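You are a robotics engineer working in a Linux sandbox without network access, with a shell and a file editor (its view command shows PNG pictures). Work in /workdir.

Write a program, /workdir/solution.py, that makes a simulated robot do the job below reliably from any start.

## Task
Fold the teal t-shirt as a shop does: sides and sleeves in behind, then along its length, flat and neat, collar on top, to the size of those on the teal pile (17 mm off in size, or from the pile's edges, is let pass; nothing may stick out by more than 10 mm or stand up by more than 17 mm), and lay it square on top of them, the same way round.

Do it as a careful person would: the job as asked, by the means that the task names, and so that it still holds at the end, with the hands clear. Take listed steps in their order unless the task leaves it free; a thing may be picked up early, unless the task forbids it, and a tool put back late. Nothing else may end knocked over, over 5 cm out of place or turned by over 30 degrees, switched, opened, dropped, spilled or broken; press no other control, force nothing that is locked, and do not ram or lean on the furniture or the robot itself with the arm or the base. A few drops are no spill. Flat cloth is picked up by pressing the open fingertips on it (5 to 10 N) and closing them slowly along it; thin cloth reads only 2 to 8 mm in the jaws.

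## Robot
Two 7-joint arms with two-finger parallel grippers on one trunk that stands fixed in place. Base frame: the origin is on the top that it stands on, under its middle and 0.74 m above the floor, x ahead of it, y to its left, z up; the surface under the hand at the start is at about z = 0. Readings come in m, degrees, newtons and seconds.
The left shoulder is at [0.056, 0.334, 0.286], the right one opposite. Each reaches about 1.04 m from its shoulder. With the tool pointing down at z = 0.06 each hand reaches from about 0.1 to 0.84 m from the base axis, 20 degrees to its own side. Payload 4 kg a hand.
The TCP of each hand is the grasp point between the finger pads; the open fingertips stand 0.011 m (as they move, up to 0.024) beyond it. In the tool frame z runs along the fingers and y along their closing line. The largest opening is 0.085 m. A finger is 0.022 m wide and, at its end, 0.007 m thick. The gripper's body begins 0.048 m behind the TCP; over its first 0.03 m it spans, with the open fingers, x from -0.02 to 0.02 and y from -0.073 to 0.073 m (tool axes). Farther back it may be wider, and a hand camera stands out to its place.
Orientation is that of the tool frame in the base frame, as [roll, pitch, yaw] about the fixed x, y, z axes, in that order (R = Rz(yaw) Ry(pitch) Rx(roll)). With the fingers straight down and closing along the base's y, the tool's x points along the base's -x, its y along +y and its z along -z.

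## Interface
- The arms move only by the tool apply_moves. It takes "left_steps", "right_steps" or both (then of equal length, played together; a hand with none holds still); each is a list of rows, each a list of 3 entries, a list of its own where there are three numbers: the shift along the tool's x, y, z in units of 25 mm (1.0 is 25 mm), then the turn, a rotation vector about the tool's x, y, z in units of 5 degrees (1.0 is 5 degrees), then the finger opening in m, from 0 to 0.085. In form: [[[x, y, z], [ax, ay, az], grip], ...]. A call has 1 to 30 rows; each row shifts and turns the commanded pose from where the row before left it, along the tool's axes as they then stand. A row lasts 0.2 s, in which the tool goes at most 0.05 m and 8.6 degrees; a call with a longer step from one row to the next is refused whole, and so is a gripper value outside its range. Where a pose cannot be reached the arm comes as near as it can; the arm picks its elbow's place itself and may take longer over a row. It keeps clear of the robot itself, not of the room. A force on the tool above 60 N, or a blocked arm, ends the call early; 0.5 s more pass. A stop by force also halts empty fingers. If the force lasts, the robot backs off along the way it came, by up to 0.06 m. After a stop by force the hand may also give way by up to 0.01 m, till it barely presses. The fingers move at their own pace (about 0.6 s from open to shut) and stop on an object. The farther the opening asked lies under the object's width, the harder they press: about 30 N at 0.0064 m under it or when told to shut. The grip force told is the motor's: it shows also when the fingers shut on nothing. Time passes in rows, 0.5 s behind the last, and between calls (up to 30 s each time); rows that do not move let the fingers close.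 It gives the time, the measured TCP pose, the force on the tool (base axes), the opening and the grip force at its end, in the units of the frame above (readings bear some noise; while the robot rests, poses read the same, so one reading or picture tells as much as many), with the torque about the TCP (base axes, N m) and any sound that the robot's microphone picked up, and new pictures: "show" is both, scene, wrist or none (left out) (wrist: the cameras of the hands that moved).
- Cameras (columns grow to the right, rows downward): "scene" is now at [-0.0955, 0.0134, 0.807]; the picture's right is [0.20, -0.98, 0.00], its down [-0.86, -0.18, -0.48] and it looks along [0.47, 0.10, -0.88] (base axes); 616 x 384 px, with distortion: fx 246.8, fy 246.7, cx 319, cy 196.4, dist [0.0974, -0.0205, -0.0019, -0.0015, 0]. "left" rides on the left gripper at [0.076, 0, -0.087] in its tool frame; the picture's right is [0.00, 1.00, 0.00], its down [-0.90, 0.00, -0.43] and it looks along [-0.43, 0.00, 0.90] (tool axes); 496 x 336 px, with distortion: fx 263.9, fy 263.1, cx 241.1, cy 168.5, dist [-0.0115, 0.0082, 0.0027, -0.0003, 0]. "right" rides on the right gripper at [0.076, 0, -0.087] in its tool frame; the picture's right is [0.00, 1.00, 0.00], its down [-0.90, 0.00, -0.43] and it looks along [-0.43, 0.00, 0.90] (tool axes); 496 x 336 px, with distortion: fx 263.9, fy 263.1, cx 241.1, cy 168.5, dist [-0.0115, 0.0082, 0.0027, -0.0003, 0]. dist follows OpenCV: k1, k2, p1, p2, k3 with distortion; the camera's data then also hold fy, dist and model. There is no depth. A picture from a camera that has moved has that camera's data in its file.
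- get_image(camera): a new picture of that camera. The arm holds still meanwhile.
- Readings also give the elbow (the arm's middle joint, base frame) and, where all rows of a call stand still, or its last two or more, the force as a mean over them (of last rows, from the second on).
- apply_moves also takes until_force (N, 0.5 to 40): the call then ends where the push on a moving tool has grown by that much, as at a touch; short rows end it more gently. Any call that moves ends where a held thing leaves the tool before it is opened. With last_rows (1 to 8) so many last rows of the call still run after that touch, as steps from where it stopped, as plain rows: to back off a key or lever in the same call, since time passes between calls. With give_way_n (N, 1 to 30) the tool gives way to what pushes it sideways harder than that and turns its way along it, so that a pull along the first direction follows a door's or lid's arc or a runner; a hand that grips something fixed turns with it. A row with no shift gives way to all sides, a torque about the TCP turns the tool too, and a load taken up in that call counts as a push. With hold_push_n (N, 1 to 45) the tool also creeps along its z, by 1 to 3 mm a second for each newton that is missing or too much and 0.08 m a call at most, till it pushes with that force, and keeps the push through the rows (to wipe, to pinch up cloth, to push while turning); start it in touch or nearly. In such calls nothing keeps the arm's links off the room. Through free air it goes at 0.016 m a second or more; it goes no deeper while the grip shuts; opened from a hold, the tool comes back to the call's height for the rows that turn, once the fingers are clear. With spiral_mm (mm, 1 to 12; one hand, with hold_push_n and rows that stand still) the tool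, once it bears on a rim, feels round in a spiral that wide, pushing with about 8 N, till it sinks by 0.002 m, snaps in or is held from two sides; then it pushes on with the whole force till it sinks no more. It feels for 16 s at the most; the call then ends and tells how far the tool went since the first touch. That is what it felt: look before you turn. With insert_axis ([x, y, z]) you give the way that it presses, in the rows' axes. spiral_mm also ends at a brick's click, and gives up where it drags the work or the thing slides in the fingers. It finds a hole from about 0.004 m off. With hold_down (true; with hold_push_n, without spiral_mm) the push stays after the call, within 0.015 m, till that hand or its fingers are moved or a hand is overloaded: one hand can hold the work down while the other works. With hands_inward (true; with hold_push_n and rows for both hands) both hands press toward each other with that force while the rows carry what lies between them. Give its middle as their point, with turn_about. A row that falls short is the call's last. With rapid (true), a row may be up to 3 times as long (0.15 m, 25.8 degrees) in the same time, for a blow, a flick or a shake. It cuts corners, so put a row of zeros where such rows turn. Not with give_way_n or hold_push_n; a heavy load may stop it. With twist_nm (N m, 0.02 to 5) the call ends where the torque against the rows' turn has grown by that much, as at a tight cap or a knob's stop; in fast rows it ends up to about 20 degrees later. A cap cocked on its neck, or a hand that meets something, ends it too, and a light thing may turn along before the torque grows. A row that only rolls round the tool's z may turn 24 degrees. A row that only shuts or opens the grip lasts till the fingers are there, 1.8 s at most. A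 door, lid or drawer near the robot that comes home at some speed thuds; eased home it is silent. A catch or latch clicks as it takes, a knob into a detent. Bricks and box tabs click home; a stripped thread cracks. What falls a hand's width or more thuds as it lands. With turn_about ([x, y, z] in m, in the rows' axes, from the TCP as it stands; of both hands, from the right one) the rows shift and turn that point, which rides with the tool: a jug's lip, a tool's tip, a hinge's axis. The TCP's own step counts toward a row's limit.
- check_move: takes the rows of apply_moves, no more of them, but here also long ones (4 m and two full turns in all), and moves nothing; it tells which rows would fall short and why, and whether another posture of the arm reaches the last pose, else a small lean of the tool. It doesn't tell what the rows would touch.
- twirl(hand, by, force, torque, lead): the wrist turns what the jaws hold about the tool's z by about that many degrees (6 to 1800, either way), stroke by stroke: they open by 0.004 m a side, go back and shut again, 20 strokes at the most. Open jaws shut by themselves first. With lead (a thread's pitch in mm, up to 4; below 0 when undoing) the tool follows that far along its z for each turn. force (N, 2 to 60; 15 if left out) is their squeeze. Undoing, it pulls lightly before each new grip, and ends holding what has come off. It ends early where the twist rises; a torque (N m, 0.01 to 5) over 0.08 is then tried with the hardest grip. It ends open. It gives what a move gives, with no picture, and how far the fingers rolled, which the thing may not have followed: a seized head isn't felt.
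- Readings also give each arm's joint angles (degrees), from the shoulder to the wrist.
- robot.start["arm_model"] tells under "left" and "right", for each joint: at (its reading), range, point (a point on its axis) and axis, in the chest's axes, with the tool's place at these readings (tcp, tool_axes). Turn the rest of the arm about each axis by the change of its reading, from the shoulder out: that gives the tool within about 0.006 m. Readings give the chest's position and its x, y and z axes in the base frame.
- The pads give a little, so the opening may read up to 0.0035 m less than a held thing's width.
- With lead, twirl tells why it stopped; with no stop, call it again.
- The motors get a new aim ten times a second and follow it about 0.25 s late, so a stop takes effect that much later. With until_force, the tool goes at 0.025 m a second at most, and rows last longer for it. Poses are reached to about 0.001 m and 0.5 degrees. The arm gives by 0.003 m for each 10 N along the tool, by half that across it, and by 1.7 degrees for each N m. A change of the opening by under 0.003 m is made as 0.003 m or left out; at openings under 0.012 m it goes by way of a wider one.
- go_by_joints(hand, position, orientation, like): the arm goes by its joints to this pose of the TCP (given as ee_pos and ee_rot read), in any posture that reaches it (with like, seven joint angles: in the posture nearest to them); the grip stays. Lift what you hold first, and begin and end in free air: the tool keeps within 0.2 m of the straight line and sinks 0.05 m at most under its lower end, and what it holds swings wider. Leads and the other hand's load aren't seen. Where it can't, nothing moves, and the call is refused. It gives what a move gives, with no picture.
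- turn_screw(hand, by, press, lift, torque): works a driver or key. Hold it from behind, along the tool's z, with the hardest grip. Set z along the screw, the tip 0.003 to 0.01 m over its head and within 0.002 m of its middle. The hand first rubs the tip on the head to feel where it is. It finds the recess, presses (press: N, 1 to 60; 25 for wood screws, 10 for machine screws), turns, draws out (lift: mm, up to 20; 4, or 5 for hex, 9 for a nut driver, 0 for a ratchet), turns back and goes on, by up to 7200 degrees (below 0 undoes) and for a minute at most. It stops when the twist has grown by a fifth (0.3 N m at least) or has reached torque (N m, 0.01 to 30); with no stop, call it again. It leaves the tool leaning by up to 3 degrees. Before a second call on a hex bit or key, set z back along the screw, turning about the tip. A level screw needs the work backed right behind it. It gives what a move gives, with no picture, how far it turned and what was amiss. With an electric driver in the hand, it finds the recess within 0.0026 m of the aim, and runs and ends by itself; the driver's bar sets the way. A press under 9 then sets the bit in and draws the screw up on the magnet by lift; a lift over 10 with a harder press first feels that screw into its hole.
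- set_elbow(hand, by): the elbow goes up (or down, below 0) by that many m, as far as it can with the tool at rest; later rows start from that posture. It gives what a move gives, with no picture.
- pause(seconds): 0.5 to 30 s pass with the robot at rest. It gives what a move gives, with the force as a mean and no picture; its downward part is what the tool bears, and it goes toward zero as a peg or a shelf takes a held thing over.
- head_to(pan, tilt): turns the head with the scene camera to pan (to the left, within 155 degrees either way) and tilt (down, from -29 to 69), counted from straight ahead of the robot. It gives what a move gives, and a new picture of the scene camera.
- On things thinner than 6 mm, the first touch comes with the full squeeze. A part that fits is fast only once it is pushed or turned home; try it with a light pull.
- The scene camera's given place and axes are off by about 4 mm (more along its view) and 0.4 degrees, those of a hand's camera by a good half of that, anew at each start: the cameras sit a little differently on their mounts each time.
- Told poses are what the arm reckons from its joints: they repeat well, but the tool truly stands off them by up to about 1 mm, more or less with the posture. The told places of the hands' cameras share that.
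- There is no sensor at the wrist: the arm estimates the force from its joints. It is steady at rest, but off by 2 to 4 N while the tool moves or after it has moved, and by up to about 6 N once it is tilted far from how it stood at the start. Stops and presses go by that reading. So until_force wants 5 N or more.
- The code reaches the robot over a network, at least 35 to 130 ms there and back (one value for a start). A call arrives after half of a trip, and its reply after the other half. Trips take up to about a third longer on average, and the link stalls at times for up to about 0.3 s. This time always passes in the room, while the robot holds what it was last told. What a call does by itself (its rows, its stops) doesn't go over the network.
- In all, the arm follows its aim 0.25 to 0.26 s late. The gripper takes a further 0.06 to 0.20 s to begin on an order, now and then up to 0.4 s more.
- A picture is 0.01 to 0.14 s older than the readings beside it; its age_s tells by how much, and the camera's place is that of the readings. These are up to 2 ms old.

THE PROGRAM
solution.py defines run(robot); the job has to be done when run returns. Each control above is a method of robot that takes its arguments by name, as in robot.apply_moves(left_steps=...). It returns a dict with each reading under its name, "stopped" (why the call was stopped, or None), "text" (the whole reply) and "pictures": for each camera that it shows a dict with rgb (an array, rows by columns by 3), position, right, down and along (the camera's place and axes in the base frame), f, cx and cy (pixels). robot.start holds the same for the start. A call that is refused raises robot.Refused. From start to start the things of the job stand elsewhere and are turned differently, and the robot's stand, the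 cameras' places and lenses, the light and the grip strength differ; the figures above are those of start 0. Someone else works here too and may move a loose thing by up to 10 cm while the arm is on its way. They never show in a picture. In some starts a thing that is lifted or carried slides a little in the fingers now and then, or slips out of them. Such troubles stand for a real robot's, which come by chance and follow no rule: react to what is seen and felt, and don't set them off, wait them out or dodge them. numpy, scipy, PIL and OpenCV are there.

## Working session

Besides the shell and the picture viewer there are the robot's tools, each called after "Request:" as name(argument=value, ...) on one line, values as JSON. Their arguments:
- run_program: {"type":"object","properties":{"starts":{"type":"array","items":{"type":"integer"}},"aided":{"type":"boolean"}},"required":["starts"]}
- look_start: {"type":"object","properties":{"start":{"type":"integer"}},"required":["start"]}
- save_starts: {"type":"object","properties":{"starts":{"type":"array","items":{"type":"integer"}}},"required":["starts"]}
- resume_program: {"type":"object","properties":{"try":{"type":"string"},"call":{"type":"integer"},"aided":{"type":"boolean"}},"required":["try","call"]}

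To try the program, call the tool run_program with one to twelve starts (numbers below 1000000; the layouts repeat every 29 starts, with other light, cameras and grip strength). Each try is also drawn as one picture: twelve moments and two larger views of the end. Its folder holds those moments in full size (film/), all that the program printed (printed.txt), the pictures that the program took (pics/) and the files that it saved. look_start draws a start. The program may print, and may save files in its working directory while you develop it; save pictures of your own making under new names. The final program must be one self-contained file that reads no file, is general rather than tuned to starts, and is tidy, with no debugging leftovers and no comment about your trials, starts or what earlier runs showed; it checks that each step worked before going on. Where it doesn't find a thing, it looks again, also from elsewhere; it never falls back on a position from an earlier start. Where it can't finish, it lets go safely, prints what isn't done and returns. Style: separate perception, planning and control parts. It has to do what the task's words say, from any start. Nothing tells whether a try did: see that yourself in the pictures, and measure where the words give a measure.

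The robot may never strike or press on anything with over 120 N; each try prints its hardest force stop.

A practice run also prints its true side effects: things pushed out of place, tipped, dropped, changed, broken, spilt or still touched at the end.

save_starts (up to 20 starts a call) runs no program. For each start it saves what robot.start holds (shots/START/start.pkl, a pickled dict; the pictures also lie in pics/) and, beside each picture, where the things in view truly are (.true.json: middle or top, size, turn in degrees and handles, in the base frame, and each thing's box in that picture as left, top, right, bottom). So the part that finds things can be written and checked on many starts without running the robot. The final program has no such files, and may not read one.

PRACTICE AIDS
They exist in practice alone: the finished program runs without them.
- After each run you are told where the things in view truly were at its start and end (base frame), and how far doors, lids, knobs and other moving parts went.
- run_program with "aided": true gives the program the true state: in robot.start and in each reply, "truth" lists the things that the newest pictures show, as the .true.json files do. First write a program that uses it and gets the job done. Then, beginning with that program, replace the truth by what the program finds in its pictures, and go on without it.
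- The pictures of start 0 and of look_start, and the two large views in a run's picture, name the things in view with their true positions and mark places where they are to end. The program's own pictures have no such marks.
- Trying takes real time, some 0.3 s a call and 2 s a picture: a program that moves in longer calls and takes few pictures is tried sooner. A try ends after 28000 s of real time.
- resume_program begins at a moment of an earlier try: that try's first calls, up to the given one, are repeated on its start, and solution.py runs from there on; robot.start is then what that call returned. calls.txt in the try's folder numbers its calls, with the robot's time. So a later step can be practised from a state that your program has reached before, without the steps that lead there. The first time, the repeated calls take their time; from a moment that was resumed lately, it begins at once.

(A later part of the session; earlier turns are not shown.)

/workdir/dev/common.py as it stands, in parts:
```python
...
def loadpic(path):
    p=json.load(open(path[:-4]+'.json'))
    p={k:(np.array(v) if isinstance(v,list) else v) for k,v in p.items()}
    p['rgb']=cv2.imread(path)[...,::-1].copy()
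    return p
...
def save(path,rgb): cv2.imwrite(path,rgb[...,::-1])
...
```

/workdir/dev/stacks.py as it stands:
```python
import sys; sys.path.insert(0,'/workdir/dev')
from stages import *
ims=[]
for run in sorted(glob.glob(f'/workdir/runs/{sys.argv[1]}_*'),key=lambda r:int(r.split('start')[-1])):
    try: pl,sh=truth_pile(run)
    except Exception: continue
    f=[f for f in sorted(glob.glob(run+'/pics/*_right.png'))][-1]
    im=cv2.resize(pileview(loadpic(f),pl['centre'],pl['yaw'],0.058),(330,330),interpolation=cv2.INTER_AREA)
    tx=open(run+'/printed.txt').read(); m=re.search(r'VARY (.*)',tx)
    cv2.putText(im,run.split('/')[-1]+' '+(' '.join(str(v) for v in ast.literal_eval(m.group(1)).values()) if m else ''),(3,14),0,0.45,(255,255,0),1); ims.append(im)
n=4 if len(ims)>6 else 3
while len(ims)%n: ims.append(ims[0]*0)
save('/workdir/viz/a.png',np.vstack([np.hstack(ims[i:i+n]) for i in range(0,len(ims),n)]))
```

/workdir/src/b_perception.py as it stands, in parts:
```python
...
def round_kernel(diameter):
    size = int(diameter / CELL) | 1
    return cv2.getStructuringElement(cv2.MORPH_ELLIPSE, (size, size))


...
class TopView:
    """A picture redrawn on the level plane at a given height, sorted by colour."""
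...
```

Request:
run_program(starts=[85,59,60,61,63,64,66,68,69,70,71,72], aided=true)

```text
start 85: the program ran to its end; ended at 238 s after 106 calls; force stops 0; side effects: none; picture: runs/029_start85/film.png
truly, at the start (base frame, m): teal t-shirt middle [0.276, 0.031, 0.002], its own corners (two of the hem, then the upper outer ends) [[0.509, -0.134, 0.002], [0.506, 0.199, 0.002], [0.159, 0.282, 0.003], [0.163, -0.222, 0.003]], the middle of its top edge [0.073, 0.03, 0.002], 100% lying open; dye lot cards box middle [0.465, 0.435, 0.03], turned -90.0 degrees; purple shade leaf middle [0.286, 0.545, 0.016], turned -91.0 degrees; orange shade leaf middle [0.212, 0.545, 0.016], turned -89.0 degrees; folded teal t-shirt middle [0.285, -0.354, 0.031], turned 93.0 degrees; leaf rest middle [0.175, 0.545, 0.007], turned -90.0 degrees; folded teal t-shirt middle [0.274, -0.359, 0.01], turned 91.0 degrees
truly, at the end (base frame, m): teal t-shirt middle [0.292, -0.347, 0.054], its own corners (two of the hem, then the upper outer ends) [[0.195, -0.388, 0.052], [0.208, -0.327, 0.046], [0.277, -0.33, 0.062], [0.249, -0.285, 0.059]], the middle of its top edge [0.178, -0.354, 0.043], 27% lying open; dye lot cards box middle [0.465, 0.435, 0.03], turned -90.0 degrees; folded teal t-shirt middle [0.285, -0.354, 0.031], turned 93.0 degrees; folded teal t-shirt middle [0.274, -0.359, 0.01], turned 91.0 degrees; purple shade leaf middle [0.286, 0.545, 0.016], turned -91.0 degrees; orange shade leaf middle [0.212, 0.545, 0.016], turned -89.0 degrees; leaf rest middle [0.175, 0.545, 0.007], turned -90.0 degrees
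STACK s -118..112 t -88..101 disc -3 0 dh -3.6 | disc [285, -354] hd -0.3 col -113 len 228 L 94 94 86 75 R 89 86 83 71
  top 88 corners [(-93, -35), (-71, 25), (-8, 20), (-37, 67)]
STACK s -116..114 t -86..102 disc 3 6 dh -3.7 | disc [291, -348] hd -0.4 col -119 len 228 L 92 92 88 75 R 93 91 87 76
  top 72 corners [(-95, -28), (-78, 31), (-9, 24), (-35, 71)]
The shirt lies folded on the pile.

start 59: the program ran to its end; ended at 232 s after 106 calls; force stops 0; side effects: none; picture: runs/029_start59/film.png
truly, at the start (base frame, m): teal t-shirt middle [0.399, 0.039, 0.002], its own corners (two of the hem, then the upper outer ends) [[0.636, -0.12, 0.002], [0.625, 0.212, 0.002], [0.276, 0.287, 0.003], [0.292, -0.217, 0.003]], the middle of its top edge [0.196, 0.032, 0.002], 100% lying open; folded teal t-shirt middle [0.38, -0.352, 0.031], turned 91.0 degrees; folded teal t-shirt middle [0.37, -0.356, 0.01], turned 88.0 degrees; dye lot cards box middle [0.565, 0.435, 0.03], turned -90.0 degrees
truly, at the end (base frame, m): teal t-shirt middle [0.384, -0.352, 0.053], its own corners (two of the hem, then the upper outer ends) [[0.281, -0.409, 0.045], [0.292, -0.328, 0.051], [0.361, -0.307, 0.061], [0.337, -0.305, 0.06]], the middle of its top edge [0.269, -0.359, 0.043], 28% lying open; dye lot cards box middle [0.565, 0.435, 0.03], turned -90.0 degrees; folded teal t-shirt middle [0.381, -0.352, 0.031], turned 91.0 degrees; purple shade leaf middle [0.386, 0.545, 0.016], turned -91.0 degrees; folded teal t-shirt middle [0.37, -0.356, 0.01], turned 88.0 degrees; orange shade leaf middle [0.312, 0.545, 0.016], turned -89.0 degrees; leaf rest middle [0.275, 0.545, 0.007], turned -90.0 degrees; blue shade leaf middle [0.238, 0.545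, 0.016], turned -93.0 degrees; yellow shade leaf middle [0.164, 0.545, 0.016], turned -88.0 degrees
STACK s -115..111 t -94..93 disc -0 2 dh 0.7 | disc [383, -352] hd 1.3 col -115 len 225 L 88 88 84 71 R 95 92 85 70
  top 79 corners [(-105, -53), (-83, 24), (-24, 47), (-48, 48)]
STACK s -116..112 t -95..91 disc 7 3 dh 0.6 | disc [391, -351] hd 1.1 col -122 len 226 L 87 88 83 73 R 98 95 89 74
  top 71 corners [(-103, -53), (-91, 26), (-22, 47), (-46, 49)]
The shirt lies folded on the pile.

start 60: the program ran to its end; ended at 239 s after 106 calls; force stops 0; side effects: none; picture: runs/029_start60/film.png
truly, at the start (base frame, m): teal t-shirt middle [0.395, -0.007, 0.002], its own corners (two of the hem, then the upper outer ends) [[0.64, -0.152, 0.002], [0.611, 0.18, 0.002], [0.258, 0.235, 0.003], [0.304, -0.268, 0.003]], the middle of its top edge [0.193, -0.025, 0.002], 100% lying open; dye lot cards box middle [0.565, 0.385, 0.03], turned -90.0 degrees; folded teal t-shirt middle [0.501, -0.336, 0.031], turned 91.0 degrees; folded teal t-shirt middle [0.491, -0.34, 0.01], turned 88.0 degrees; purple shade leaf middle [0.386, 0.495, 0.016], turned -91.0 degrees; orange shade leaf middle [0.312, 0.495, 0.016], turned -89.0 degrees; leaf rest middle [0.275, 0.495, 0.007], turned -90.0 degrees; blue shade leaf middle [0.238, 0.495, 0.016], turned -93.0 degrees
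truly, at the end (base frame, m): teal t-shirt middle [0.5, -0.336, 0.053], its own corners (two of the hem, then the upper outer ends) [[0.4, -0.396, 0.051], [0.411, -0.314, 0.05], [0.469, -0.302, 0.06], [0.459, -0.286, 0.058]], the middle of its top edge [0.387, -0.349, 0.041], 27% lying open; dye lot cards box middle [0.565, 0.385, 0.03], turned -90.0 degrees; purple shade leaf middle [0.386, 0.495, 0.016], turned -91.0 degrees; folded teal t-shirt middle [0.502, -0.336, 0.031], turned 91.0 degrees; orange shade leaf middle [0.312, 0.495, 0.016], turned -89.0 degrees; folded teal t-shirt middle [0.491, -0.34, 0.01], turned 88.0 degrees; leaf rest middle [0.275, 0.495, 0.007], turned -90.0 degrees; blue shade leaf middle [0.238, 0.495, 0.016], turned -93.0 degrees; yellow shade leaf middle [0.164, 0.495, 0.016], turned -88.0 degrees
STACK s -117..111 t -95..91 disc -8 -3 dh 0.7 | disc [494, -339] hd 1.8 col -108 len 225 L 95 90 87 74 R 91 89 83 67
  top 81 corners [(-102, -59), (-77, 22), (-34, 32), (-45, 41)]
STACK s -120..112 t -96..91 disc -1 -2 dh 1.1 | disc [501, -338] hd 2.2 col -117 len 228 L 92 92 87 76 R 91 88 84 69
  top 71 corners [(-102, -58), (-90, 23), (-31, 34), (-41, 50)]
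The shirt lies folded on the pile.

start 61: the program ran to its end; ended at 153 s after 63 calls; force stops 0; side effects: none; picture: runs/029_start61/film.png
truly, at the start (base frame, m): teal t-shirt middle [0.398, -0.01, 0.002], its own corners (two of the hem, then the upper outer ends) [[0.619, -0.19, 0.002], [0.639, 0.143, 0.002], [0.298, 0.249, 0.003], [0.268, -0.255, 0.003]], the middle of its top edge [0.195, 0.002, 0.002], 100% lying open; folded teal t-shirt middle [0.511, -0.411, 0.031], turned 90.0 degrees; folded teal t-shirt middle [0.501, -0.413, 0.01], turned 87.0 degrees; dye lot cards box middle [0.565, 0.385, 0.03], turned -90.0 degrees
truly, at the end (base frame, m): teal t-shirt middle [0.397, -0.033, 0.005], its own corners (two of the hem, then the upper outer ends) [[0.621, -0.177, 0.002], [0.629, 0.01, 0.001], [0.285, -0.06, 0.001], [0.27, -0.244, 0.003]], the middle of its top edge [0.199, 0.011, 0.002], 77% lying open; folded teal t-shirt middle [0.511, -0.411, 0.031], turned 90.0 degrees; dye lot cards box middle [0.565, 0.385, 0.03], turned -90.0 degrees; folded teal t-shirt middle [0.501, -0.413, 0.01], turned 87.0 degrees; purple shade leaf middle [0.386, 0.495, 0.016], turned -91.0 degrees; orange shade leaf middle [0.312, 0.495, 0.016], turned -89.0 degrees; leaf rest middle [0.275, 0.495, 0.007], turned -90.0 degrees; blue shade leaf middle [0.238, 0.495, 0.016], turned -93.0 degrees; yellow shade leaf middle [0.164, 0.495, 0.016], turned -88.0 degrees
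LET GO
LET GO
LET GO
LET GO
Not done (the shirt has been moved): fold the right side in, fold the shirt onto the pile, flatten it, have it lie square on the pile

start 63: the program ran to its end; ended at 240 s after 106 calls; force stops 0; side effects: none; picture: runs/029_start63/film.png
truly, at the start (base frame, m): teal t-shirt middle [0.393, 0.007, 0.002], its own corners (two of the hem, then the upper outer ends) [[0.617, -0.169, 0.002], [0.631, 0.164, 0.002], [0.288, 0.264, 0.003], [0.268, -0.24, 0.003]], the middle of its top edge [0.19, 0.015, 0.002], 100% lying open; folded teal t-shirt middle [0.471, -0.38, 0.031], turned 69.0 degrees; folded teal t-shirt middle [0.461, -0.383, 0.01], turned 67.0 degrees; dye lot cards box middle [0.565, 0.385, 0.03], turned -90.0 degrees
truly, at the end (base frame, m): teal t-shirt middle [0.475, -0.382, 0.053], its own corners (two of the hem, then the upper outer ends) [[0.361, -0.391, 0.048], [0.399, -0.331, 0.048], [0.457, -0.317, 0.061], [0.459, -0.322, 0.06]], the middle of its top edge [0.362, -0.353, 0.042], 27% lying open; dye lot cards box middle [0.565, 0.385, 0.03], turned -90.0 degrees; purple shade leaf middle [0.386, 0.495, 0.016], turned -91.0 degrees; folded teal t-shirt middle [0.471, -0.38, 0.031], turned 69.0 degrees; orange shade leaf middle [0.312, 0.495, 0.016], turned -89.0 degrees; folded teal t-shirt middle [0.461, -0.383, 0.01], turned 67.0 degrees; leaf rest middle [0.275, 0.495, 0.007], turned -90.0 degrees; blue shade leaf middle [0.238, 0.495, 0.016], turned -93.0 degrees; yellow shade leaf middle [0.164, 0.495, 0.016], turned -88.0 degrees
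STACK s -114..110 t -95..86 disc -3 -3 dh 1.8 | disc [470, -385] hd -18.6 col -109 len 221 L 89 88 83 71 R 89 87 83 64
  top 78 corners [(-103, -49), (-85, 22), (-36, 55), (-34, 50)]
STACK s -114..111 t -94..87 disc 2 -2 dh 1.7 | disc [474, -386] hd -18.8 col -114 len 222 L 88 89 83 71 R 89 89 83 68
  top 70 corners [(-102, -46), (-88, 22), (-38, 56), (-34, 52)]
The shirt lies folded on the pile.

start 64: the program ran to its end; ended at 233 s after 106 calls; force stops 0; side effects: none; picture: runs/029_start64/film.png
truly, at the start (base frame, m): teal t-shirt middle [0.384, 0.017, 0.002], its own corners (two of the hem, then the upper outer ends) [[0.615, -0.15, 0.002], [0.616, 0.183, 0.002], [0.27, 0.27, 0.003], [0.269, -0.235, 0.003]], the middle of its top edge [0.181, 0.017, 0.002], 100% lying open; folded teal t-shirt middle [0.383, -0.374, 0.031], turned 94.0 degrees; folded teal t-shirt middle [0.371, -0.38, 0.01], turned 91.0 degrees; dye lot cards box middle [0.565, 0.385, 0.03], turned -90.0 degrees; purple shade leaf middle [0.386, 0.495, 0.016], turned -91.0 degrees; orange shade leaf middle [0.312, 0.495, 0.016], turned -89.0 degrees; leaf rest middle [0.275, 0.495, 0.007], turned -90.0 degrees; blue shade leaf middle [0.238, 0.495, 0.016], turned -93.0 degrees
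truly, at the end (base frame, m): teal t-shirt middle [0.386, -0.371, 0.053], its own corners (two of the hem, then the upper outer ends) [[0.28, -0.425, 0.043], [0.296, -0.343, 0.044], [0.345, -0.341, 0.061], [0.342, -0.323, 0.06]], the middle of its top edge [0.272, -0.374, 0.043], 27% lying open; dye lot cards box middle [0.565, 0.385, 0.03], turned -90.0 degrees; purple shade leaf middle [0.386, 0.495, 0.016], turned -91.0 degrees; folded teal t-shirt middle [0.384, -0.374, 0.031], turned 94.0 degrees; orange shade leaf middle [0.312, 0.495, 0.016], turned -89.0 degrees; folded teal t-shirt middle [0.371, -0.38, 0.01], turned 91.0 degrees; leaf rest middle [0.275, 0.495, 0.007], turned -90.0 degrees; blue shade leaf middle [0.238, 0.495, 0.016], turned -93.0 degrees
STACK s -122..111 t -91..93 disc -2 -1 dh 0.0 | disc [381, -373] hd 3.7 col -120 len 231 L 90 90 83 78 R 89 89 83 73
  top 87 corners [(-105, -46), (-82, 34), (-33, 32), (-37, 48)]
STACK s -118..112 t -90..101 disc 3 5 dh -1.5 | disc [386, -367] hd 2.1 col -119 len 227 L 93 87 82 70 R 96 95 87 74
  top 73 corners [(-106, -45), (-84, 35), (-35, 34), (-37, 52)]
The shirt lies folded on the pile.

start 66: the program ran to its end; ended at 238 s after 106 calls; force stops 0; side effects: none; picture: runs/029_start66/film.png
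truly, at the start (base frame, m): teal t-shirt middle [0.422, 0.1, 0.002], its own corners (two of the hem, then the upper outer ends) [[0.65, -0.071, 0.002], [0.657, 0.262, 0.002], [0.313, 0.355, 0.003], [0.302, -0.15, 0.003]], the middle of its top edge [0.219, 0.104, 0.002], 100% lying open; folded teal t-shirt middle [0.501, -0.24, 0.031], turned 101.0 degrees; folded teal t-shirt middle [0.49, -0.252, 0.01], turned 98.0 degrees; dye lot cards box middle [0.565, 0.485, 0.03], turned -90.0 degrees; purple shade leaf middle [0.386, 0.595, 0.016], turned -91.0 degrees; orange shade leaf middle [0.312, 0.595, 0.016], turned -89.0 degrees; leaf rest middle [0.275, 0.595, 0.007], turned -90.0 degrees
truly, at the end (base frame, m): teal t-shirt middle [0.504, -0.239, 0.053], its own corners (two of the hem, then the upper outer ends) [[0.414, -0.306, 0.044], [0.408, -0.222, 0.056], [0.458, -0.209, 0.058], [0.455, -0.198, 0.058]], the middle of its top edge [0.393, -0.265, 0.043], 27% lying open; folded teal t-shirt middle [0.501, -0.239, 0.031], turned 101.0 degrees; dye lot cards box middle [0.565, 0.485, 0.03], turned -90.0 degrees; folded teal t-shirt middle [0.49, -0.252, 0.01], turned 98.0 degrees; purple shade leaf middle [0.386, 0.595, 0.016], turned -91.0 degrees; orange shade leaf middle [0.312, 0.595, 0.016], turned -89.0 degrees; leaf rest middle [0.275, 0.595, 0.007], turned -90.0 degrees; blue shade leaf middle [0.238, 0.595, 0.016], turned -93.0 degrees; yellow shade leaf middle [0.164, 0.595, 0.016], turned -88.0 degrees
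STACK s -114..111 t -93..93 disc 0 -2 dh -0.7 | disc [506, -241] hd 10.3 col -114 len 223 L 93 87 84 71 R 91 89 84 70
  top 80 corners [(-105, -48), (-90, 33), (-40, 37), (-42, 47)]
STACK s -113..112 t -93..95 disc 6 -0 dh -0.7 | disc [511, -238] hd 10.3 col -119 len 223 L 93 89 83 72 R 94 91 86 70
  top 73 corners [(-102, -47), (-92, 35), (-40, 38), (-41, 50)]
The shirt lies folded on the pile.

start 68: the program ran to its end; ended at 237 s after 109 calls; force stops 0; side effects: none; picture: runs/029_start68/film.png
truly, at the start (base frame, m): teal t-shirt middle [0.364, -0.059, 0.002], its own corners (two of the hem, then the upper outer ends) [[0.603, -0.214, 0.002], [0.587, 0.119, 0.002], [0.237, 0.187, 0.003], [0.262, -0.317, 0.003]], the middle of its top edge [0.161, -0.07, 0.002], 100% lying open; dye lot cards box middle [0.565, 0.335, 0.03], turned -90.0 degrees; folded teal t-shirt middle [0.465, -0.428, 0.031], turned 109.0 degrees; folded teal t-shirt middle [0.457, -0.438, 0.01], turned 106.0 degrees; purple shade leaf middle [0.386, 0.445, 0.016], turned -91.0 degrees; orange shade leaf middle [0.312, 0.445, 0.016], turned -89.0 degrees; leaf rest middle [0.275, 0.445, 0.007], turned -90.0 degrees; blue shade leaf middle [0.238, 0.445, 0.016], turned -93.0 degrees
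truly, at the end (base frame, m): teal t-shirt middle [0.464, -0.432, 0.053], its own corners (two of the hem, then the upper outer ends) [[0.398, -0.511, 0.05], [0.393, -0.441, 0.046], [0.42, -0.431, 0.063], [0.398, -0.428, 0.064]], the middle of its top edge [0.356, -0.472, 0.04], 30% lying open; folded teal t-shirt middle [0.466, -0.428, 0.031], turned 108.0 degrees; purple shade leaf middle [0.386, 0.445, 0.016], turned -91.0 degrees; dye lot cards box middle [0.565, 0.335, 0.03], turned -90.0 degrees; folded teal t-shirt middle [0.457, -0.438, 0.01], turned 106.0 degrees; orange shade leaf middle [0.312, 0.445, 0.016], turned -89.0 degrees; leaf rest middle [0.275, 0.445, 0.007], turned -90.0 degrees; blue shade leaf middle [0.238, 0.445, 0.016], turned -93.0 degrees; yellow shade leaf middle [0.164, 0.445, 0.016], turned -88.0 degrees; leaflet middle [0.559, 0.68, 0.133], turned -90.0 degrees; back cover middle [0.36, 0.68, 0.036], turned -90.0 degrees; cover rest middle [0.36, 0.68, 0.007], turned -90.0 degrees
STACK s -115..111 t -109..95 disc -9 2 dh 2.4 | disc [460, -430] hd 21.0 col -104 len 223 L 95 90 81 70 R 108 102 91 73
  top 80 corners [(-92, -54), (-71, 14), (-47, 13), (-67, 23)]
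STACK s -114..111 t -108..94 disc -6 3 dh 3.6 | disc [463, -428] hd 22.2 col -108 len 225 L 94 92 82 69 R 107 105 95 77
  top 72 corners [(-94, -55), (-76, 12), (-47, 13), (-67, 23)]
LET GO
Not done (the shirt measures 226 x 203 mm): have it lie square on the pile

start 69: the program ran to its end; ended at 173 s after 83 calls; force stops 0; side effects: none; picture: runs/029_start69/film.png
truly, at the start (base frame, m): teal t-shirt middle [0.403, -0.067, 0.002], its own corners (two of the hem, then the upper outer ends) [[0.636, -0.232, 0.002], [0.633, 0.101, 0.002], [0.286, 0.184, 0.003], [0.29, -0.32, 0.003]], the middle of its top edge [0.2, -0.068, 0.002], 100% lying open; folded teal t-shirt middle [0.427, -0.432, 0.031], turned 106.0 degrees; folded teal t-shirt middle [0.418, -0.444, 0.01], turned 104.0 degrees; dye lot cards box middle [0.565, 0.335, 0.03], turned -90.0 degrees; purple shade leaf middle [0.386, 0.445, 0.016], turned -91.0 degrees
truly, at the end (base frame, m): teal t-shirt middle [0.402, -0.094, 0.005], its own corners (two of the hem, then the upper outer ends) [[0.633, -0.224, 0.002], [0.626, -0.025, 0.001], [0.29, -0.135, 0.001], [0.285, -0.306, 0.001]], the middle of its top edge [0.204, -0.053, 0.002], 74% lying open; folded teal t-shirt middle [0.427, -0.432, 0.031], turned 106.0 degrees; folded teal t-shirt middle [0.418, -0.444, 0.01], turned 104.0 degrees; purple shade leaf middle [0.386, 0.445, 0.016], turned -91.0 degrees; dye lot cards box middle [0.565, 0.335, 0.03], turned -90.0 degrees; orange shade leaf middle [0.312, 0.445, 0.016], turned -89.0 degrees; leaf rest middle [0.275, 0.445, 0.007], turned -90.0 degrees; blue shade leaf middle [0.238, 0.445, 0.016], turned -93.0 degrees; yellow shade leaf middle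 [0.164, 0.445, 0.016], turned -88.0 degrees; leaflet middle [0.559, 0.68, 0.133], turned -90.0 degrees; back cover middle [0.36, 0.68, 0.036], turned -90.0 degrees; cover rest middle [0.36, 0.68, 0.007], turned -90.0 degrees
LET GO
LET GO
LET GO
LET GO
Not done (the shirt has been moved): fold the right side in, fold the shirt onto the pile, flatten it, have it lie square on the pile

start 70: the program ran to its end; ended at 251 s after 109 calls; force stops 0; side effects: none; picture: runs/029_start70/film.png
truly, at the start (base frame, m): teal t-shirt middle [0.39, 0.003, 0.002], its own corners (two of the hem, then the upper outer ends) [[0.629, -0.153, 0.002], [0.613, 0.18, 0.002], [0.263, 0.249, 0.003], [0.287, -0.255, 0.003]], the middle of its top edge [0.187, -0.007, 0.002], 100% lying open; folded teal t-shirt middle [0.409, -0.375, 0.031], turned 100.0 degrees; folded teal t-shirt middle [0.398, -0.387, 0.01], turned 98.0 degrees; dye lot cards box middle [0.615, 0.385, 0.03], turned -90.0 degrees; purple shade leaf middle [0.436, 0.495, 0.016], turned -91.0 degrees; orange shade leaf middle [0.362, 0.495, 0.016], turned -89.0 degrees; leaf rest middle [0.325, 0.495, 0.007], turned -90.0 degrees; blue shade leaf middle [0.288, 0.495, 0.016], turned -93.0 degrees
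truly, at the end (base frame, m): teal t-shirt middle [0.416, -0.374, 0.053], its own corners (two of the hem, then the upper outer ends) [[0.348, -0.434, 0.061], [0.315, -0.341, 0.046], [0.378, -0.407, 0.049], [0.352, -0.366, 0.058]], the middle of its top edge [0.303, -0.396, 0.043], 30% lying open; folded teal t-shirt middle [0.41, -0.375, 0.031], turned 100.0 degrees; folded teal t-shirt middle [0.398, -0.387, 0.01], turned 98.0 degrees; purple shade leaf middle [0.436, 0.495, 0.016], turned -91.0 degrees; orange shade leaf middle [0.362, 0.495, 0.016], turned -89.0 degrees; dye lot cards box middle [0.615, 0.385, 0.03], turned -90.0 degrees; leaf rest middle [0.325, 0.495, 0.007], turned -90.0 degrees; blue shade leaf middle [0.288, 0.495, 0.016], turned -93.0 degrees; yellow shade leaf middle [0.214, 0.495, 0.016], turned -88.0 degrees
STACK s -116..111 t -108..97 disc -1 5 dh 2.6 | disc [412, -372] hd 13.0 col -113 len 224 L 92 88 85 72 R 110 104 100 83
  top 78 corners [(-77, -46), (-87, 48), (-35, -22), (-58, 18)]
STACK s -118..113 t -108..100 disc 6 8 dh 4.2 | disc [418, -368] hd 14.6 col -120 len 225 L 94 91 87 75 R 110 107 100 85
  top 71 corners [(-74, -44), (-90, 53), (-40, -23), (-58, 21)]
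LET GO
Not done (the shirt measures 231 x 208 mm): have it lie square on the pile

start 71: the program ran to its end; ended at 241 s after 106 calls; force stops 0; side effects: none; picture: runs/029_start71/film.png
truly, at the start (base frame, m): teal t-shirt middle [0.357, 0.009, 0.002], its own corners (two of the hem, then the upper outer ends) [[0.591, -0.154, 0.002], [0.586, 0.179, 0.002], [0.238, 0.259, 0.003], [0.246, -0.245, 0.003]], the middle of its top edge [0.154, 0.006, 0.002], 100% lying open; dye lot cards box middle [0.565, 0.385, 0.03], turned -90.0 degrees; folded teal t-shirt middle [0.355, -0.377, 0.031], turned 105.0 degrees; folded teal t-shirt middle [0.345, -0.389, 0.01], turned 102.0 degrees; purple shade leaf middle [0.386, 0.495, 0.016], turned -91.0 degrees; orange shade leaf middle [0.312, 0.495, 0.016], turned -89.0 degrees; leaf rest middle [0.275, 0.495, 0.007], turned -90.0 degrees; blue shade leaf middle [0.238, 0.495, 0.016], turned -93.0 degrees
truly, at the end (base frame, m): teal t-shirt middle [0.352, -0.378, 0.053], its own corners (two of the hem, then the upper outer ends) [[0.259, -0.459, 0.041], [0.251, -0.375, 0.048], [0.324, -0.352, 0.06], [0.302, -0.339, 0.056]], the middle of its top edge [0.244, -0.41, 0.041], 27% lying open; dye lot cards box middle [0.565, 0.385, 0.03], turned -90.0 degrees; purple shade leaf middle [0.386, 0.495, 0.016], turned -91.0 degrees; folded teal t-shirt middle [0.355, -0.377, 0.031], turned 105.0 degrees; orange shade leaf middle [0.312, 0.495, 0.016], turned -89.0 degrees; folded teal t-shirt middle [0.345, -0.389, 0.01], turned 102.0 degrees; leaf rest middle [0.275, 0.495, 0.007], turned -90.0 degrees; blue shade leaf middle [0.238, 0.495, 0.016], turned -93.0 degrees; yellow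 shade leaf middle [0.164, 0.495, 0.016], turned -88.0 degrees
STACK s -128..111 t -89..92 disc -4 -1 dh -1.9 | disc [350, -379] hd 13.2 col -122 len 235 L 90 88 87 83 R 90 87 85 78
  top 83 corners [(-116, -50), (-98, 29), (-24, 33), (-39, 48)]
STACK s -116..112 t -94..93 disc 0 0 dh -1.1 | disc [354, -378] hd 14.0 col -116 len 226 L 91 89 86 74 R 95 92 88 69
  top 70 corners [(-112, -53), (-98, 29), (-22, 32), (-40, 51)]
The shirt lies folded on the pile.

start 72: the program ran to its end; ended at 236 s after 106 calls; force stops 0; side effects: none; picture: runs/029_start72/film.png
truly, at the start (base frame, m): teal t-shirt middle [0.448, 0.045, 0.002], its own corners (two of the hem, then the upper outer ends) [[0.673, -0.129, 0.002], [0.685, 0.203, 0.002], [0.342, 0.301, 0.003], [0.324, -0.203, 0.003]], the middle of its top edge [0.245, 0.052, 0.002], 100% lying open; folded teal t-shirt middle [0.509, -0.35, 0.031], turned 78.0 degrees; dye lot cards box middle [0.615, 0.435, 0.03], turned -90.0 degrees; folded teal t-shirt middle [0.499, -0.349, 0.01], turned 75.0 degrees
truly, at the end (base frame, m): teal t-shirt middle [0.505, -0.352, 0.053], its own corners (two of the hem, then the upper outer ends) [[0.388, -0.378, 0.048], [0.432, -0.259, 0.043], [0.498, -0.291, 0.064], [0.473, -0.298, 0.063]], the middle of its top edge [0.393, -0.348, 0.041], 28% lying open; folded teal t-shirt middle [0.509, -0.35, 0.031], turned 78.0 degrees; dye lot cards box middle [0.615, 0.435, 0.03], turned -90.0 degrees; purple shade leaf middle [0.436, 0.545, 0.016], turned -91.0 degrees; folded teal t-shirt middle [0.499, -0.349, 0.01], turned 75.0 degrees; orange shade leaf middle [0.362, 0.545, 0.016], turned -89.0 degrees; leaf rest middle [0.325, 0.545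, 0.007], turned -90.0 degrees; blue shade leaf middle [0.288, 0.545, 0.016], turned -93.0 degrees; yellow shade leaf middle [0.214, 0.545, 0.016], turned -88.0 degrees
STACK s -125..111 t -100..88 disc -2 -10 dh 2.4 | disc [505, -358] hd -9.5 col -124 len 237 L 99 99 95 88 R 86 83 78 72
  top 84 corners [(-110, -55), (-93, 69), (-21, 52), (-44, 40)]
STACK s -122..111 t -104..89 disc 0 -11 dh 2.1 | disc [507, -358] hd -9.7 col -124 len 234 L 97 100 95 88 R 89 85 81 70
  top 73 corners [(-111, -54), (-93, 71), (-22, 53), (-45, 41)]
The shirt lies folded on the pile.
```

```bash
cd /workdir && for n in 61 69 68 70 72 64; do echo == $n; grep -hE "^(SHIRT|PILE|NOTE)" runs/029_start$n/log.txt | cut -c1-170 | awk '/^NOTE/{printf "%s; ",substr($0,6);next}{print "\n"$0}' | grep -v '^$' | tail -n +3; done; python3 dev/stages.py 029 68 70 72 2>&1 | tail -1; python3 dev/stacks.py 029
```

```text
== 61
SHIRT disc [323, -3] hd -3.4 col -127 len 435 L 129 nan nan 162 163 162 140 R 145 nan nan 162 163 163 141 top 0.008 corners [-169, 164, 250, -254]
contra 0.0; contra 0.0; 
SHIRT disc [321, 5] hd -2.3 col -116 len 425 L 80 80 80 79 79 81 R 137 nan nan 163 165 165 top 0.02 corners [-169, 17, -66, -250]
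overhang 0; contra 0.0; contra 33.5; 
SHIRT disc [320, 6] hd -2.2 col -113 len 422 L 79 79 79 78 77 79 R 174 nan 180 164 166 167 top 0.02 corners [-171, 15, -67, -251]
contra 0.0; contra 33.0; 
SHIRT disc [320, 6] hd -2.3 col -119 len 429 L nan 80 79 79 78 80 R 160 nan nan 163 165 166 top 0.02 corners [-170, 16, -66, -251]
contra 0.0; contra 34.9; 
SHIRT disc [321, 6] hd -2.2 col -114 len 423 L 80 79 79 79 78 79 R 164 nan 178 164 166 167 top 0.02 corners [-171, 15, -67, -251]
contra 0.0; contra 32.7; 
== 69
SHIRT disc [322, -68] hd 0.2 col -123 len 431 L 141 nan nan 161 161 161 135 R 134 nan nan 162 162 162 137 top 0.008 corners [-165, 167, 251, -252]
contra 0.0; contra 0.0; 
SHIRT disc [317, -57] hd 1.6 col -111 len 419 L 73 69 68 66 62 68 R 184 nan 190 166 169 171 top 0.024 corners [-175, 23, -77, -248]
overhang 0; contra 0.0; contra 45.1; 
SHIRT disc [319, -57] hd 0.5 col -123 len 430 L 74 68 70 70 65 71 R 160 nan nan 163 165 166 top 0.024 corners [-170, 28, -78, -249]
contra 0.0; contra 48.0; 
SHIRT disc [319, -57] hd 0.5 col -122 len 429 L 75 69 70 69 65 72 R 161 nan nan 163 165 165 top 0.024 corners [-169, 29, -77, -248]
contra 0.0; contra 44.6; 
SHIRT disc [320, -57] hd 0.5 col -122 len 429 L 75 69 70 70 65 71 R 161 nan nan 163 165 166 top 0.024 corners [-170, 28, -78, -248]
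contra 0.0; contra 44.8; 
== 68
SHIRT disc [290, -62] hd 2.8 col -132 len 439 L 152 nan nan 163 164 164 144 R 138 nan nan 164 164 164 145 top 0.008 corners [-166, 166, 251, -252]
contra 0.0; contra 0.0; 
SHIRT disc [284, -55] hd 4.3 col -124 len 435 L 77 76 75 72 72 74 75 R 148 nan nan 164 166 167 143 top 0.022 corners [-171, 10, -71, -248]
overhang 0; contra 0.0; contra 0.0; 
SHIRT disc [277, -55] hd 1.6 col -113 len 430 L 77 79 81 82 83 83 75 R 99 96 91 87 88 88 83 top 0.023 corners [-31, 12, 18, 41]
overhang 9; 
PILE [ 0.4694 -0.4285  0.    ] 18.7 0.222 x 0.185 top 0.041
contra 0.0; contra 0.0; locate 0.95 [ 0.476 -0.428  0.   ] 18.7; locate 0.96 [ 0.474 -0.429  0.   ] 20.7; 
== 70
SHIRT disc [314, -2] hd 2.4 col -134 len 443 L 144 nan nan 164 164 164 164 R 132 nan nan 165 165 165 165 top 0.008 corners [-163, 169, 253, -251]
contra 0.0; contra 0.0; 
SHIRT disc [309, 4] hd 3.2 col -128 len 440 L 85 81 76 73 74 75 78 R 143 nan nan 165 167 168 147 top 0.021 corners [-167, 16, -67, -248]
overhang 1; contra 0.0; contra 0.0; 
SHIRT disc [303, 1] hd 1.4 col -121 len 439 L 81 82 83 85 86 86 84 R 98 96 92 88 90 90 92 top 0.025 corners [-33, 23, -4, 38]
overhang 5; 
PILE [ 0.4135 -0.3769  0.    ] 10.4 0.224 x 0.186 top 0.041
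contra 0.0; contra 0.0; locate 0.98 [ 0.417 -0.376  0.   ] 10.4; locate 0.97 [ 0.414 -0.379  0.   ] 10.4; 
== 72
SHIRT disc [367, 52] hd -1.8 col -136 len 443 L 123 nan nan 164 164 163 163 R 138 nan nan nan 164 164 164 top 0.008 corners [-171, 160, 247, -256]
contra 0.0; contra 0.0; 
SHIRT disc [365, 60] hd -0.2 col -132 len 441 L 86 85 82 79 76 81 83 R 134 nan nan 166 168 168 148 top 0.023 corners [-178, 18, -68, -254]
overhang 4; contra 0.0; contra 0.0; 
SHIRT disc [362, 54] hd -3.9 col -125 len 437 L 81 82 85 87 89 90 86 R 84 80 76 75 74 78 78 top 0.027 corners [-26, 19, 59, 48]
overhang 3; 
PILE [ 0.5087 -0.3479  0.    ] -11.9 0.224 x 0.185 top 0.042
contra 0.0; contra 0.0; locate 0.97 [ 0.52  -0.354  0.   ] -11.9; locate 0.95 [ 0.515 -0.349  0.   ] -9.9; 
== 64
SHIRT disc [303, 20] hd 0.0 col -134 len 443 L 135 nan nan 164 164 164 164 R 139 nan nan 165 165 165 165 top 0.008 corners [-170, 162, 249, -255]
contra 0.0; contra 0.0; 
SHIRT disc [298, 28] hd 1.2 col -127 len 441 L 84 84 81 79 78 81 85 R 145 nan nan 166 169 170 149 top 0.022 corners [-176, 18, -66, -252]
overhang 2; contra 0.0; contra 0.0; 
SHIRT disc [292, 26] hd -1.6 col -117 len 434 L 79 81 82 83 85 88 86 R 83 80 77 73 78 79 80 top 0.026 corners [-16, 23, 27, 31]
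overhang 0; 
PILE [ 0.383  -0.3727  0.    ] 3.6 0.224 x 0.186 top 0.041
contra 11.0; contra 0.0; locate 0.96 [ 0.385 -0.376  0.   ] 5.6; locate 0.95 [ 0.391 -0.372  0.   ] 3.6; 
```

View /workdir/viz/a.png

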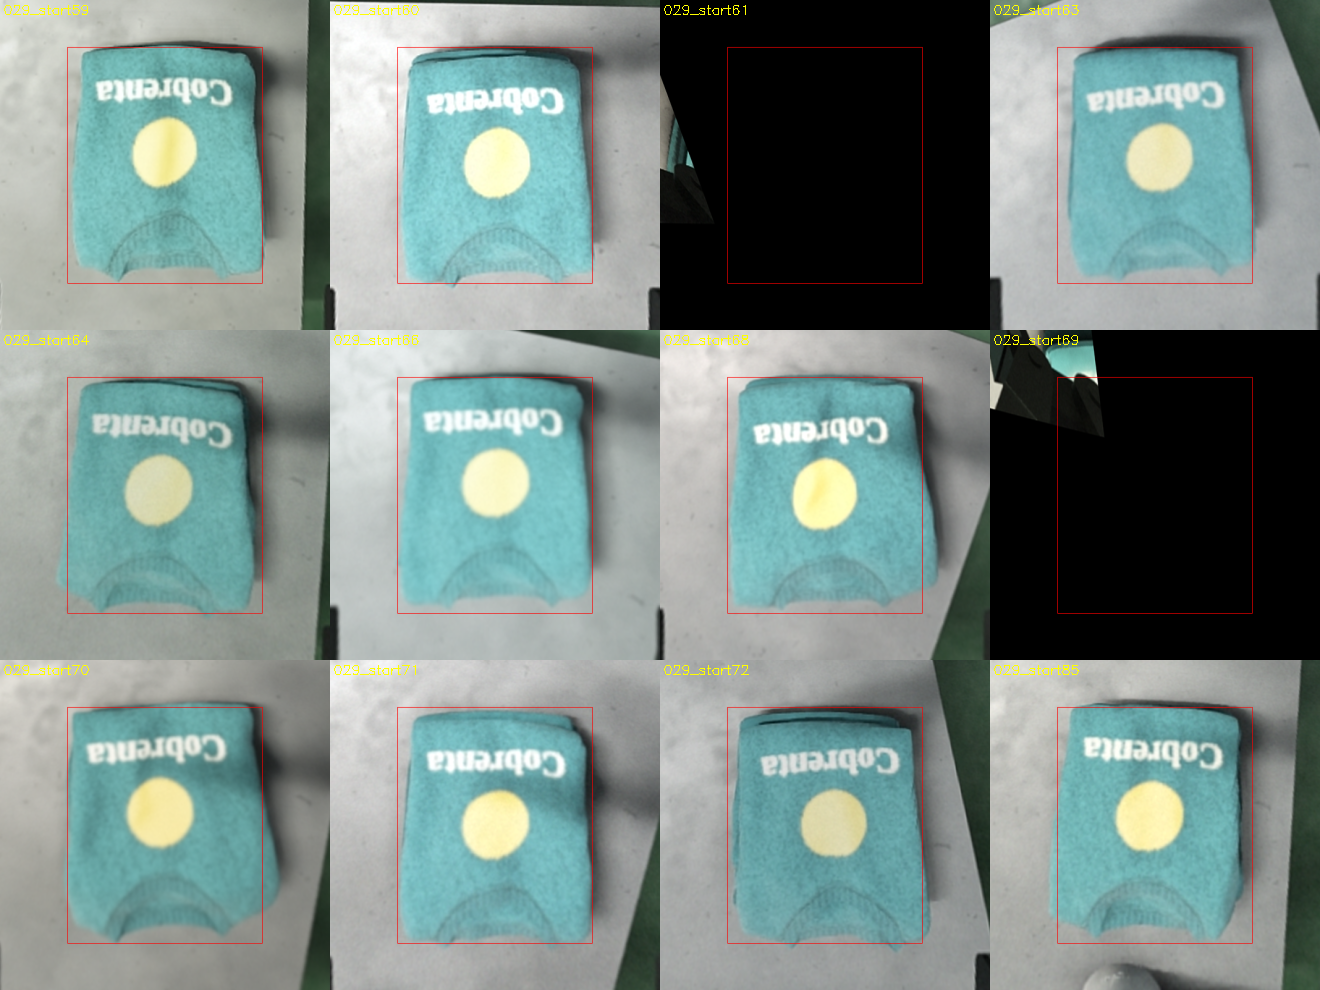

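```bash
cd /workdir && cat > dev/contra.py <<'E'
import sys; sys.path.insert(0,'/workdir/dev')
from common import *
import glob
exec(''.join(open('/workdir/src/'+f).read() for f in('a_head.py','b_perception.py')))
rows=[]
for n,k in((61,6),(69,6),(64,11)):
    fs=[f for f in sorted(glob.glob(f'/workdir/runs/029_start{n}/pics/*.png')) if not os.path.basename(f).startswith('000')]
    print([os.path.basename(f) for f in fs][:13])
    r=[]
    for f in ([fs[5],fs[7]] if k==6 else [fs[8],fs[10]]):
        p=loadpic(f); v=TopView(p,0.004); im=v.rgb.clip(0,255).astype(np.uint8).copy()
        c,_=cv2.findContours(v.teal.astype(np.uint8),cv2.RETR_LIST,cv2.CHAIN_APPROX_NONE); cv2.drawContours(im,c,-1,(255,0,0),2)
        im[~v.seen]//=3
        r.append(cv2.resize(im[100:800,300:1000][::-1,::-1],(320,320),interpolation=cv2.INTER_AREA))
    r.append(cv2.resize(p['rgb'],(472,320)))
    rows.append(np.hstack(r))
save('/workdir/viz/a.png',np.vstack(rows))
E
python3 dev/contra.py
```

```text
['006_right.png', '012_right.png', '015_right.png', '020_left.png', '021_right.png', '034_right.png', '040_left.png', '041_right.png', '048_right.png', '053_left.png', '054_right.png', '061_right.png', '067_left.png']
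['006_right.png', '012_right.png', '015_right.png', '020_left.png', '021_right.png', '034_right.png', '036_right.png', '042_left.png', '043_right.png', '049_right.png', '052_right.png', '054_scene.png', '056_right.png']
['006_right.png', '012_right.png', '015_right.png', '020_left.png', '021_right.png', '034_right.png', '040_left.png', '041_right.png', '054_right.png', '056_right.png', '060_left.png', '061_right.png', '066_left.png']
```

View /workdir/viz/a.png

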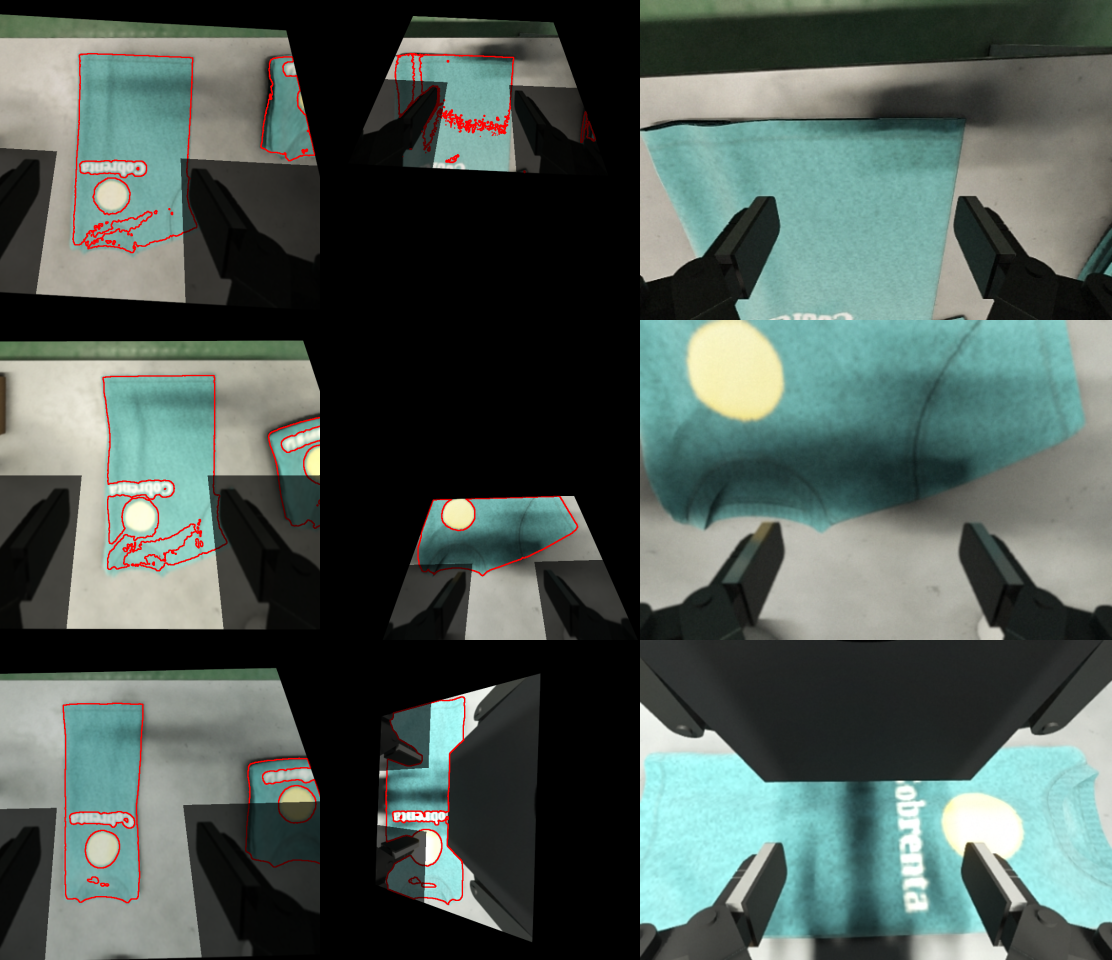

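```bash
cd /workdir && cat > dev/tint.py <<'E'
import sys; sys.path.insert(0,'/workdir/dev')
from common import *
import glob
exec(''.join(open('/workdir/src/'+f).read() for f in('a_head.py','b_perception.py')))
from multiprocessing import Pool
def one(a):
    n,f=a
    p=loadpic(f); v=TopView(p,0.004,on_hand='scene' not in f)
    g=v.rgb[...,1]; ok=v.seen&(g>25)
    lo=cv2.morphologyEx(((v.tint>0.13)&ok).astype(np.uint8),cv2.MORPH_OPEN,round_kernel(0.03))
    if lo.sum()<8000: return None
    inner=cv2.erode(lo,round_kernel(0.014))>0
    full=cv2.dilate(ndimage.binary_fill_holes(cv2.morphologyEx(lo,cv2.MORPH_CLOSE,round_kernel(0.07))).astype(np.uint8),round_kernel(0.02))
    ring=(cv2.dilate(full,round_kernel(0.06))>0)&(full==0)&ok
    if ring.sum()<500: return None
    return (n,os.path.basename(f),*np.percentile(v.tint[inner],[1,50]),*np.percentile(v.tint[ring],[50,99]))
jobs=[];seen=set()
for run in sorted(glob.glob('/workdir/runs/0[12]*'),reverse=True):
    n=int(run.split('start')[-1])
    if n in seen: continue
    seen.add(n); jobs+=[(n,f) for f in sorted(glob.glob(run+'/pics/*.png'))[:16]]
r=[x for x in Pool(6).map(one,jobs) if x]
A=np.array([x[2:] for x in r]); print(len(r),len(seen)); 
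for k,nm in enumerate(['shirt1','shirt50','table50','table99']): print(nm,np.percentile(A[:,k],[0,1,5,50,95,99,100]).round(2))
print('shirt1-table50',np.percentile(A[:,0]-A[:,2],[0,1,5,50]).round(2),'rel',np.percentile((A[:,0]-A[:,2])/(A[:,1]-A[:,2]),[0,1,5,50]).round(2))
print('table99-table50',np.percentile(A[:,3]-A[:,2],[50,95,99,100]).round(2),'rel',np.percentile((A[:,3]-A[:,2])/(A[:,1]-A[:,2]),[50,95,99,100]).round(2))
for i in np.argsort(A[:,0]-A[:,2])[:5]: print(r[i][:2],A[i].round(2))
for i in np.argsort(-(A[:,3]-A[:,2]))[:6]: print(r[i][:2],A[i].round(2))
E
nproc; python3 dev/tint.py
```

```text
2
569 43
shirt1 [0.14 0.14 0.17 0.29 0.34 0.35 0.37]
shirt50 [0.16 0.24 0.28 0.35 0.39 0.4  0.41]
table50 [-0.11 -0.1  -0.09 -0.    0.08  0.11  0.12]
table99 [-0.09 -0.06 -0.02  0.28  0.4   0.42  0.43]
shirt1-table50 [0.02 0.05 0.17 0.29] rel [0.06 0.19 0.54 0.85]
table99-table50 [0.28 0.41 0.43 0.44] rel [0.83 1.17 1.22 1.27]
(2, '000_right.png') [0.14 0.39 0.12 0.34]
(51, '000_right.png') [0.14 0.37 0.1  0.19]
(51, '075_right.png') [0.14 0.17 0.1  0.15]
(51, '058_right.png') [0.14 0.17 0.1  0.15]
(2, '081_right.png') [0.14 0.16 0.09 0.16]
(42, '006_right.png') [ 0.3   0.34 -0.04  0.39]
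(24, '006_right.png') [ 0.3   0.33 -0.03  0.4 ]
(43, '008_right.png') [ 0.27  0.3  -0.08  0.35]
(34, '006_right.png') [ 0.28  0.31 -0.07  0.36]
(43, '006_right.png') [ 0.27  0.3  -0.08  0.35]
(49, '006_right.png') [ 0.27  0.31 -0.07  0.36]
```

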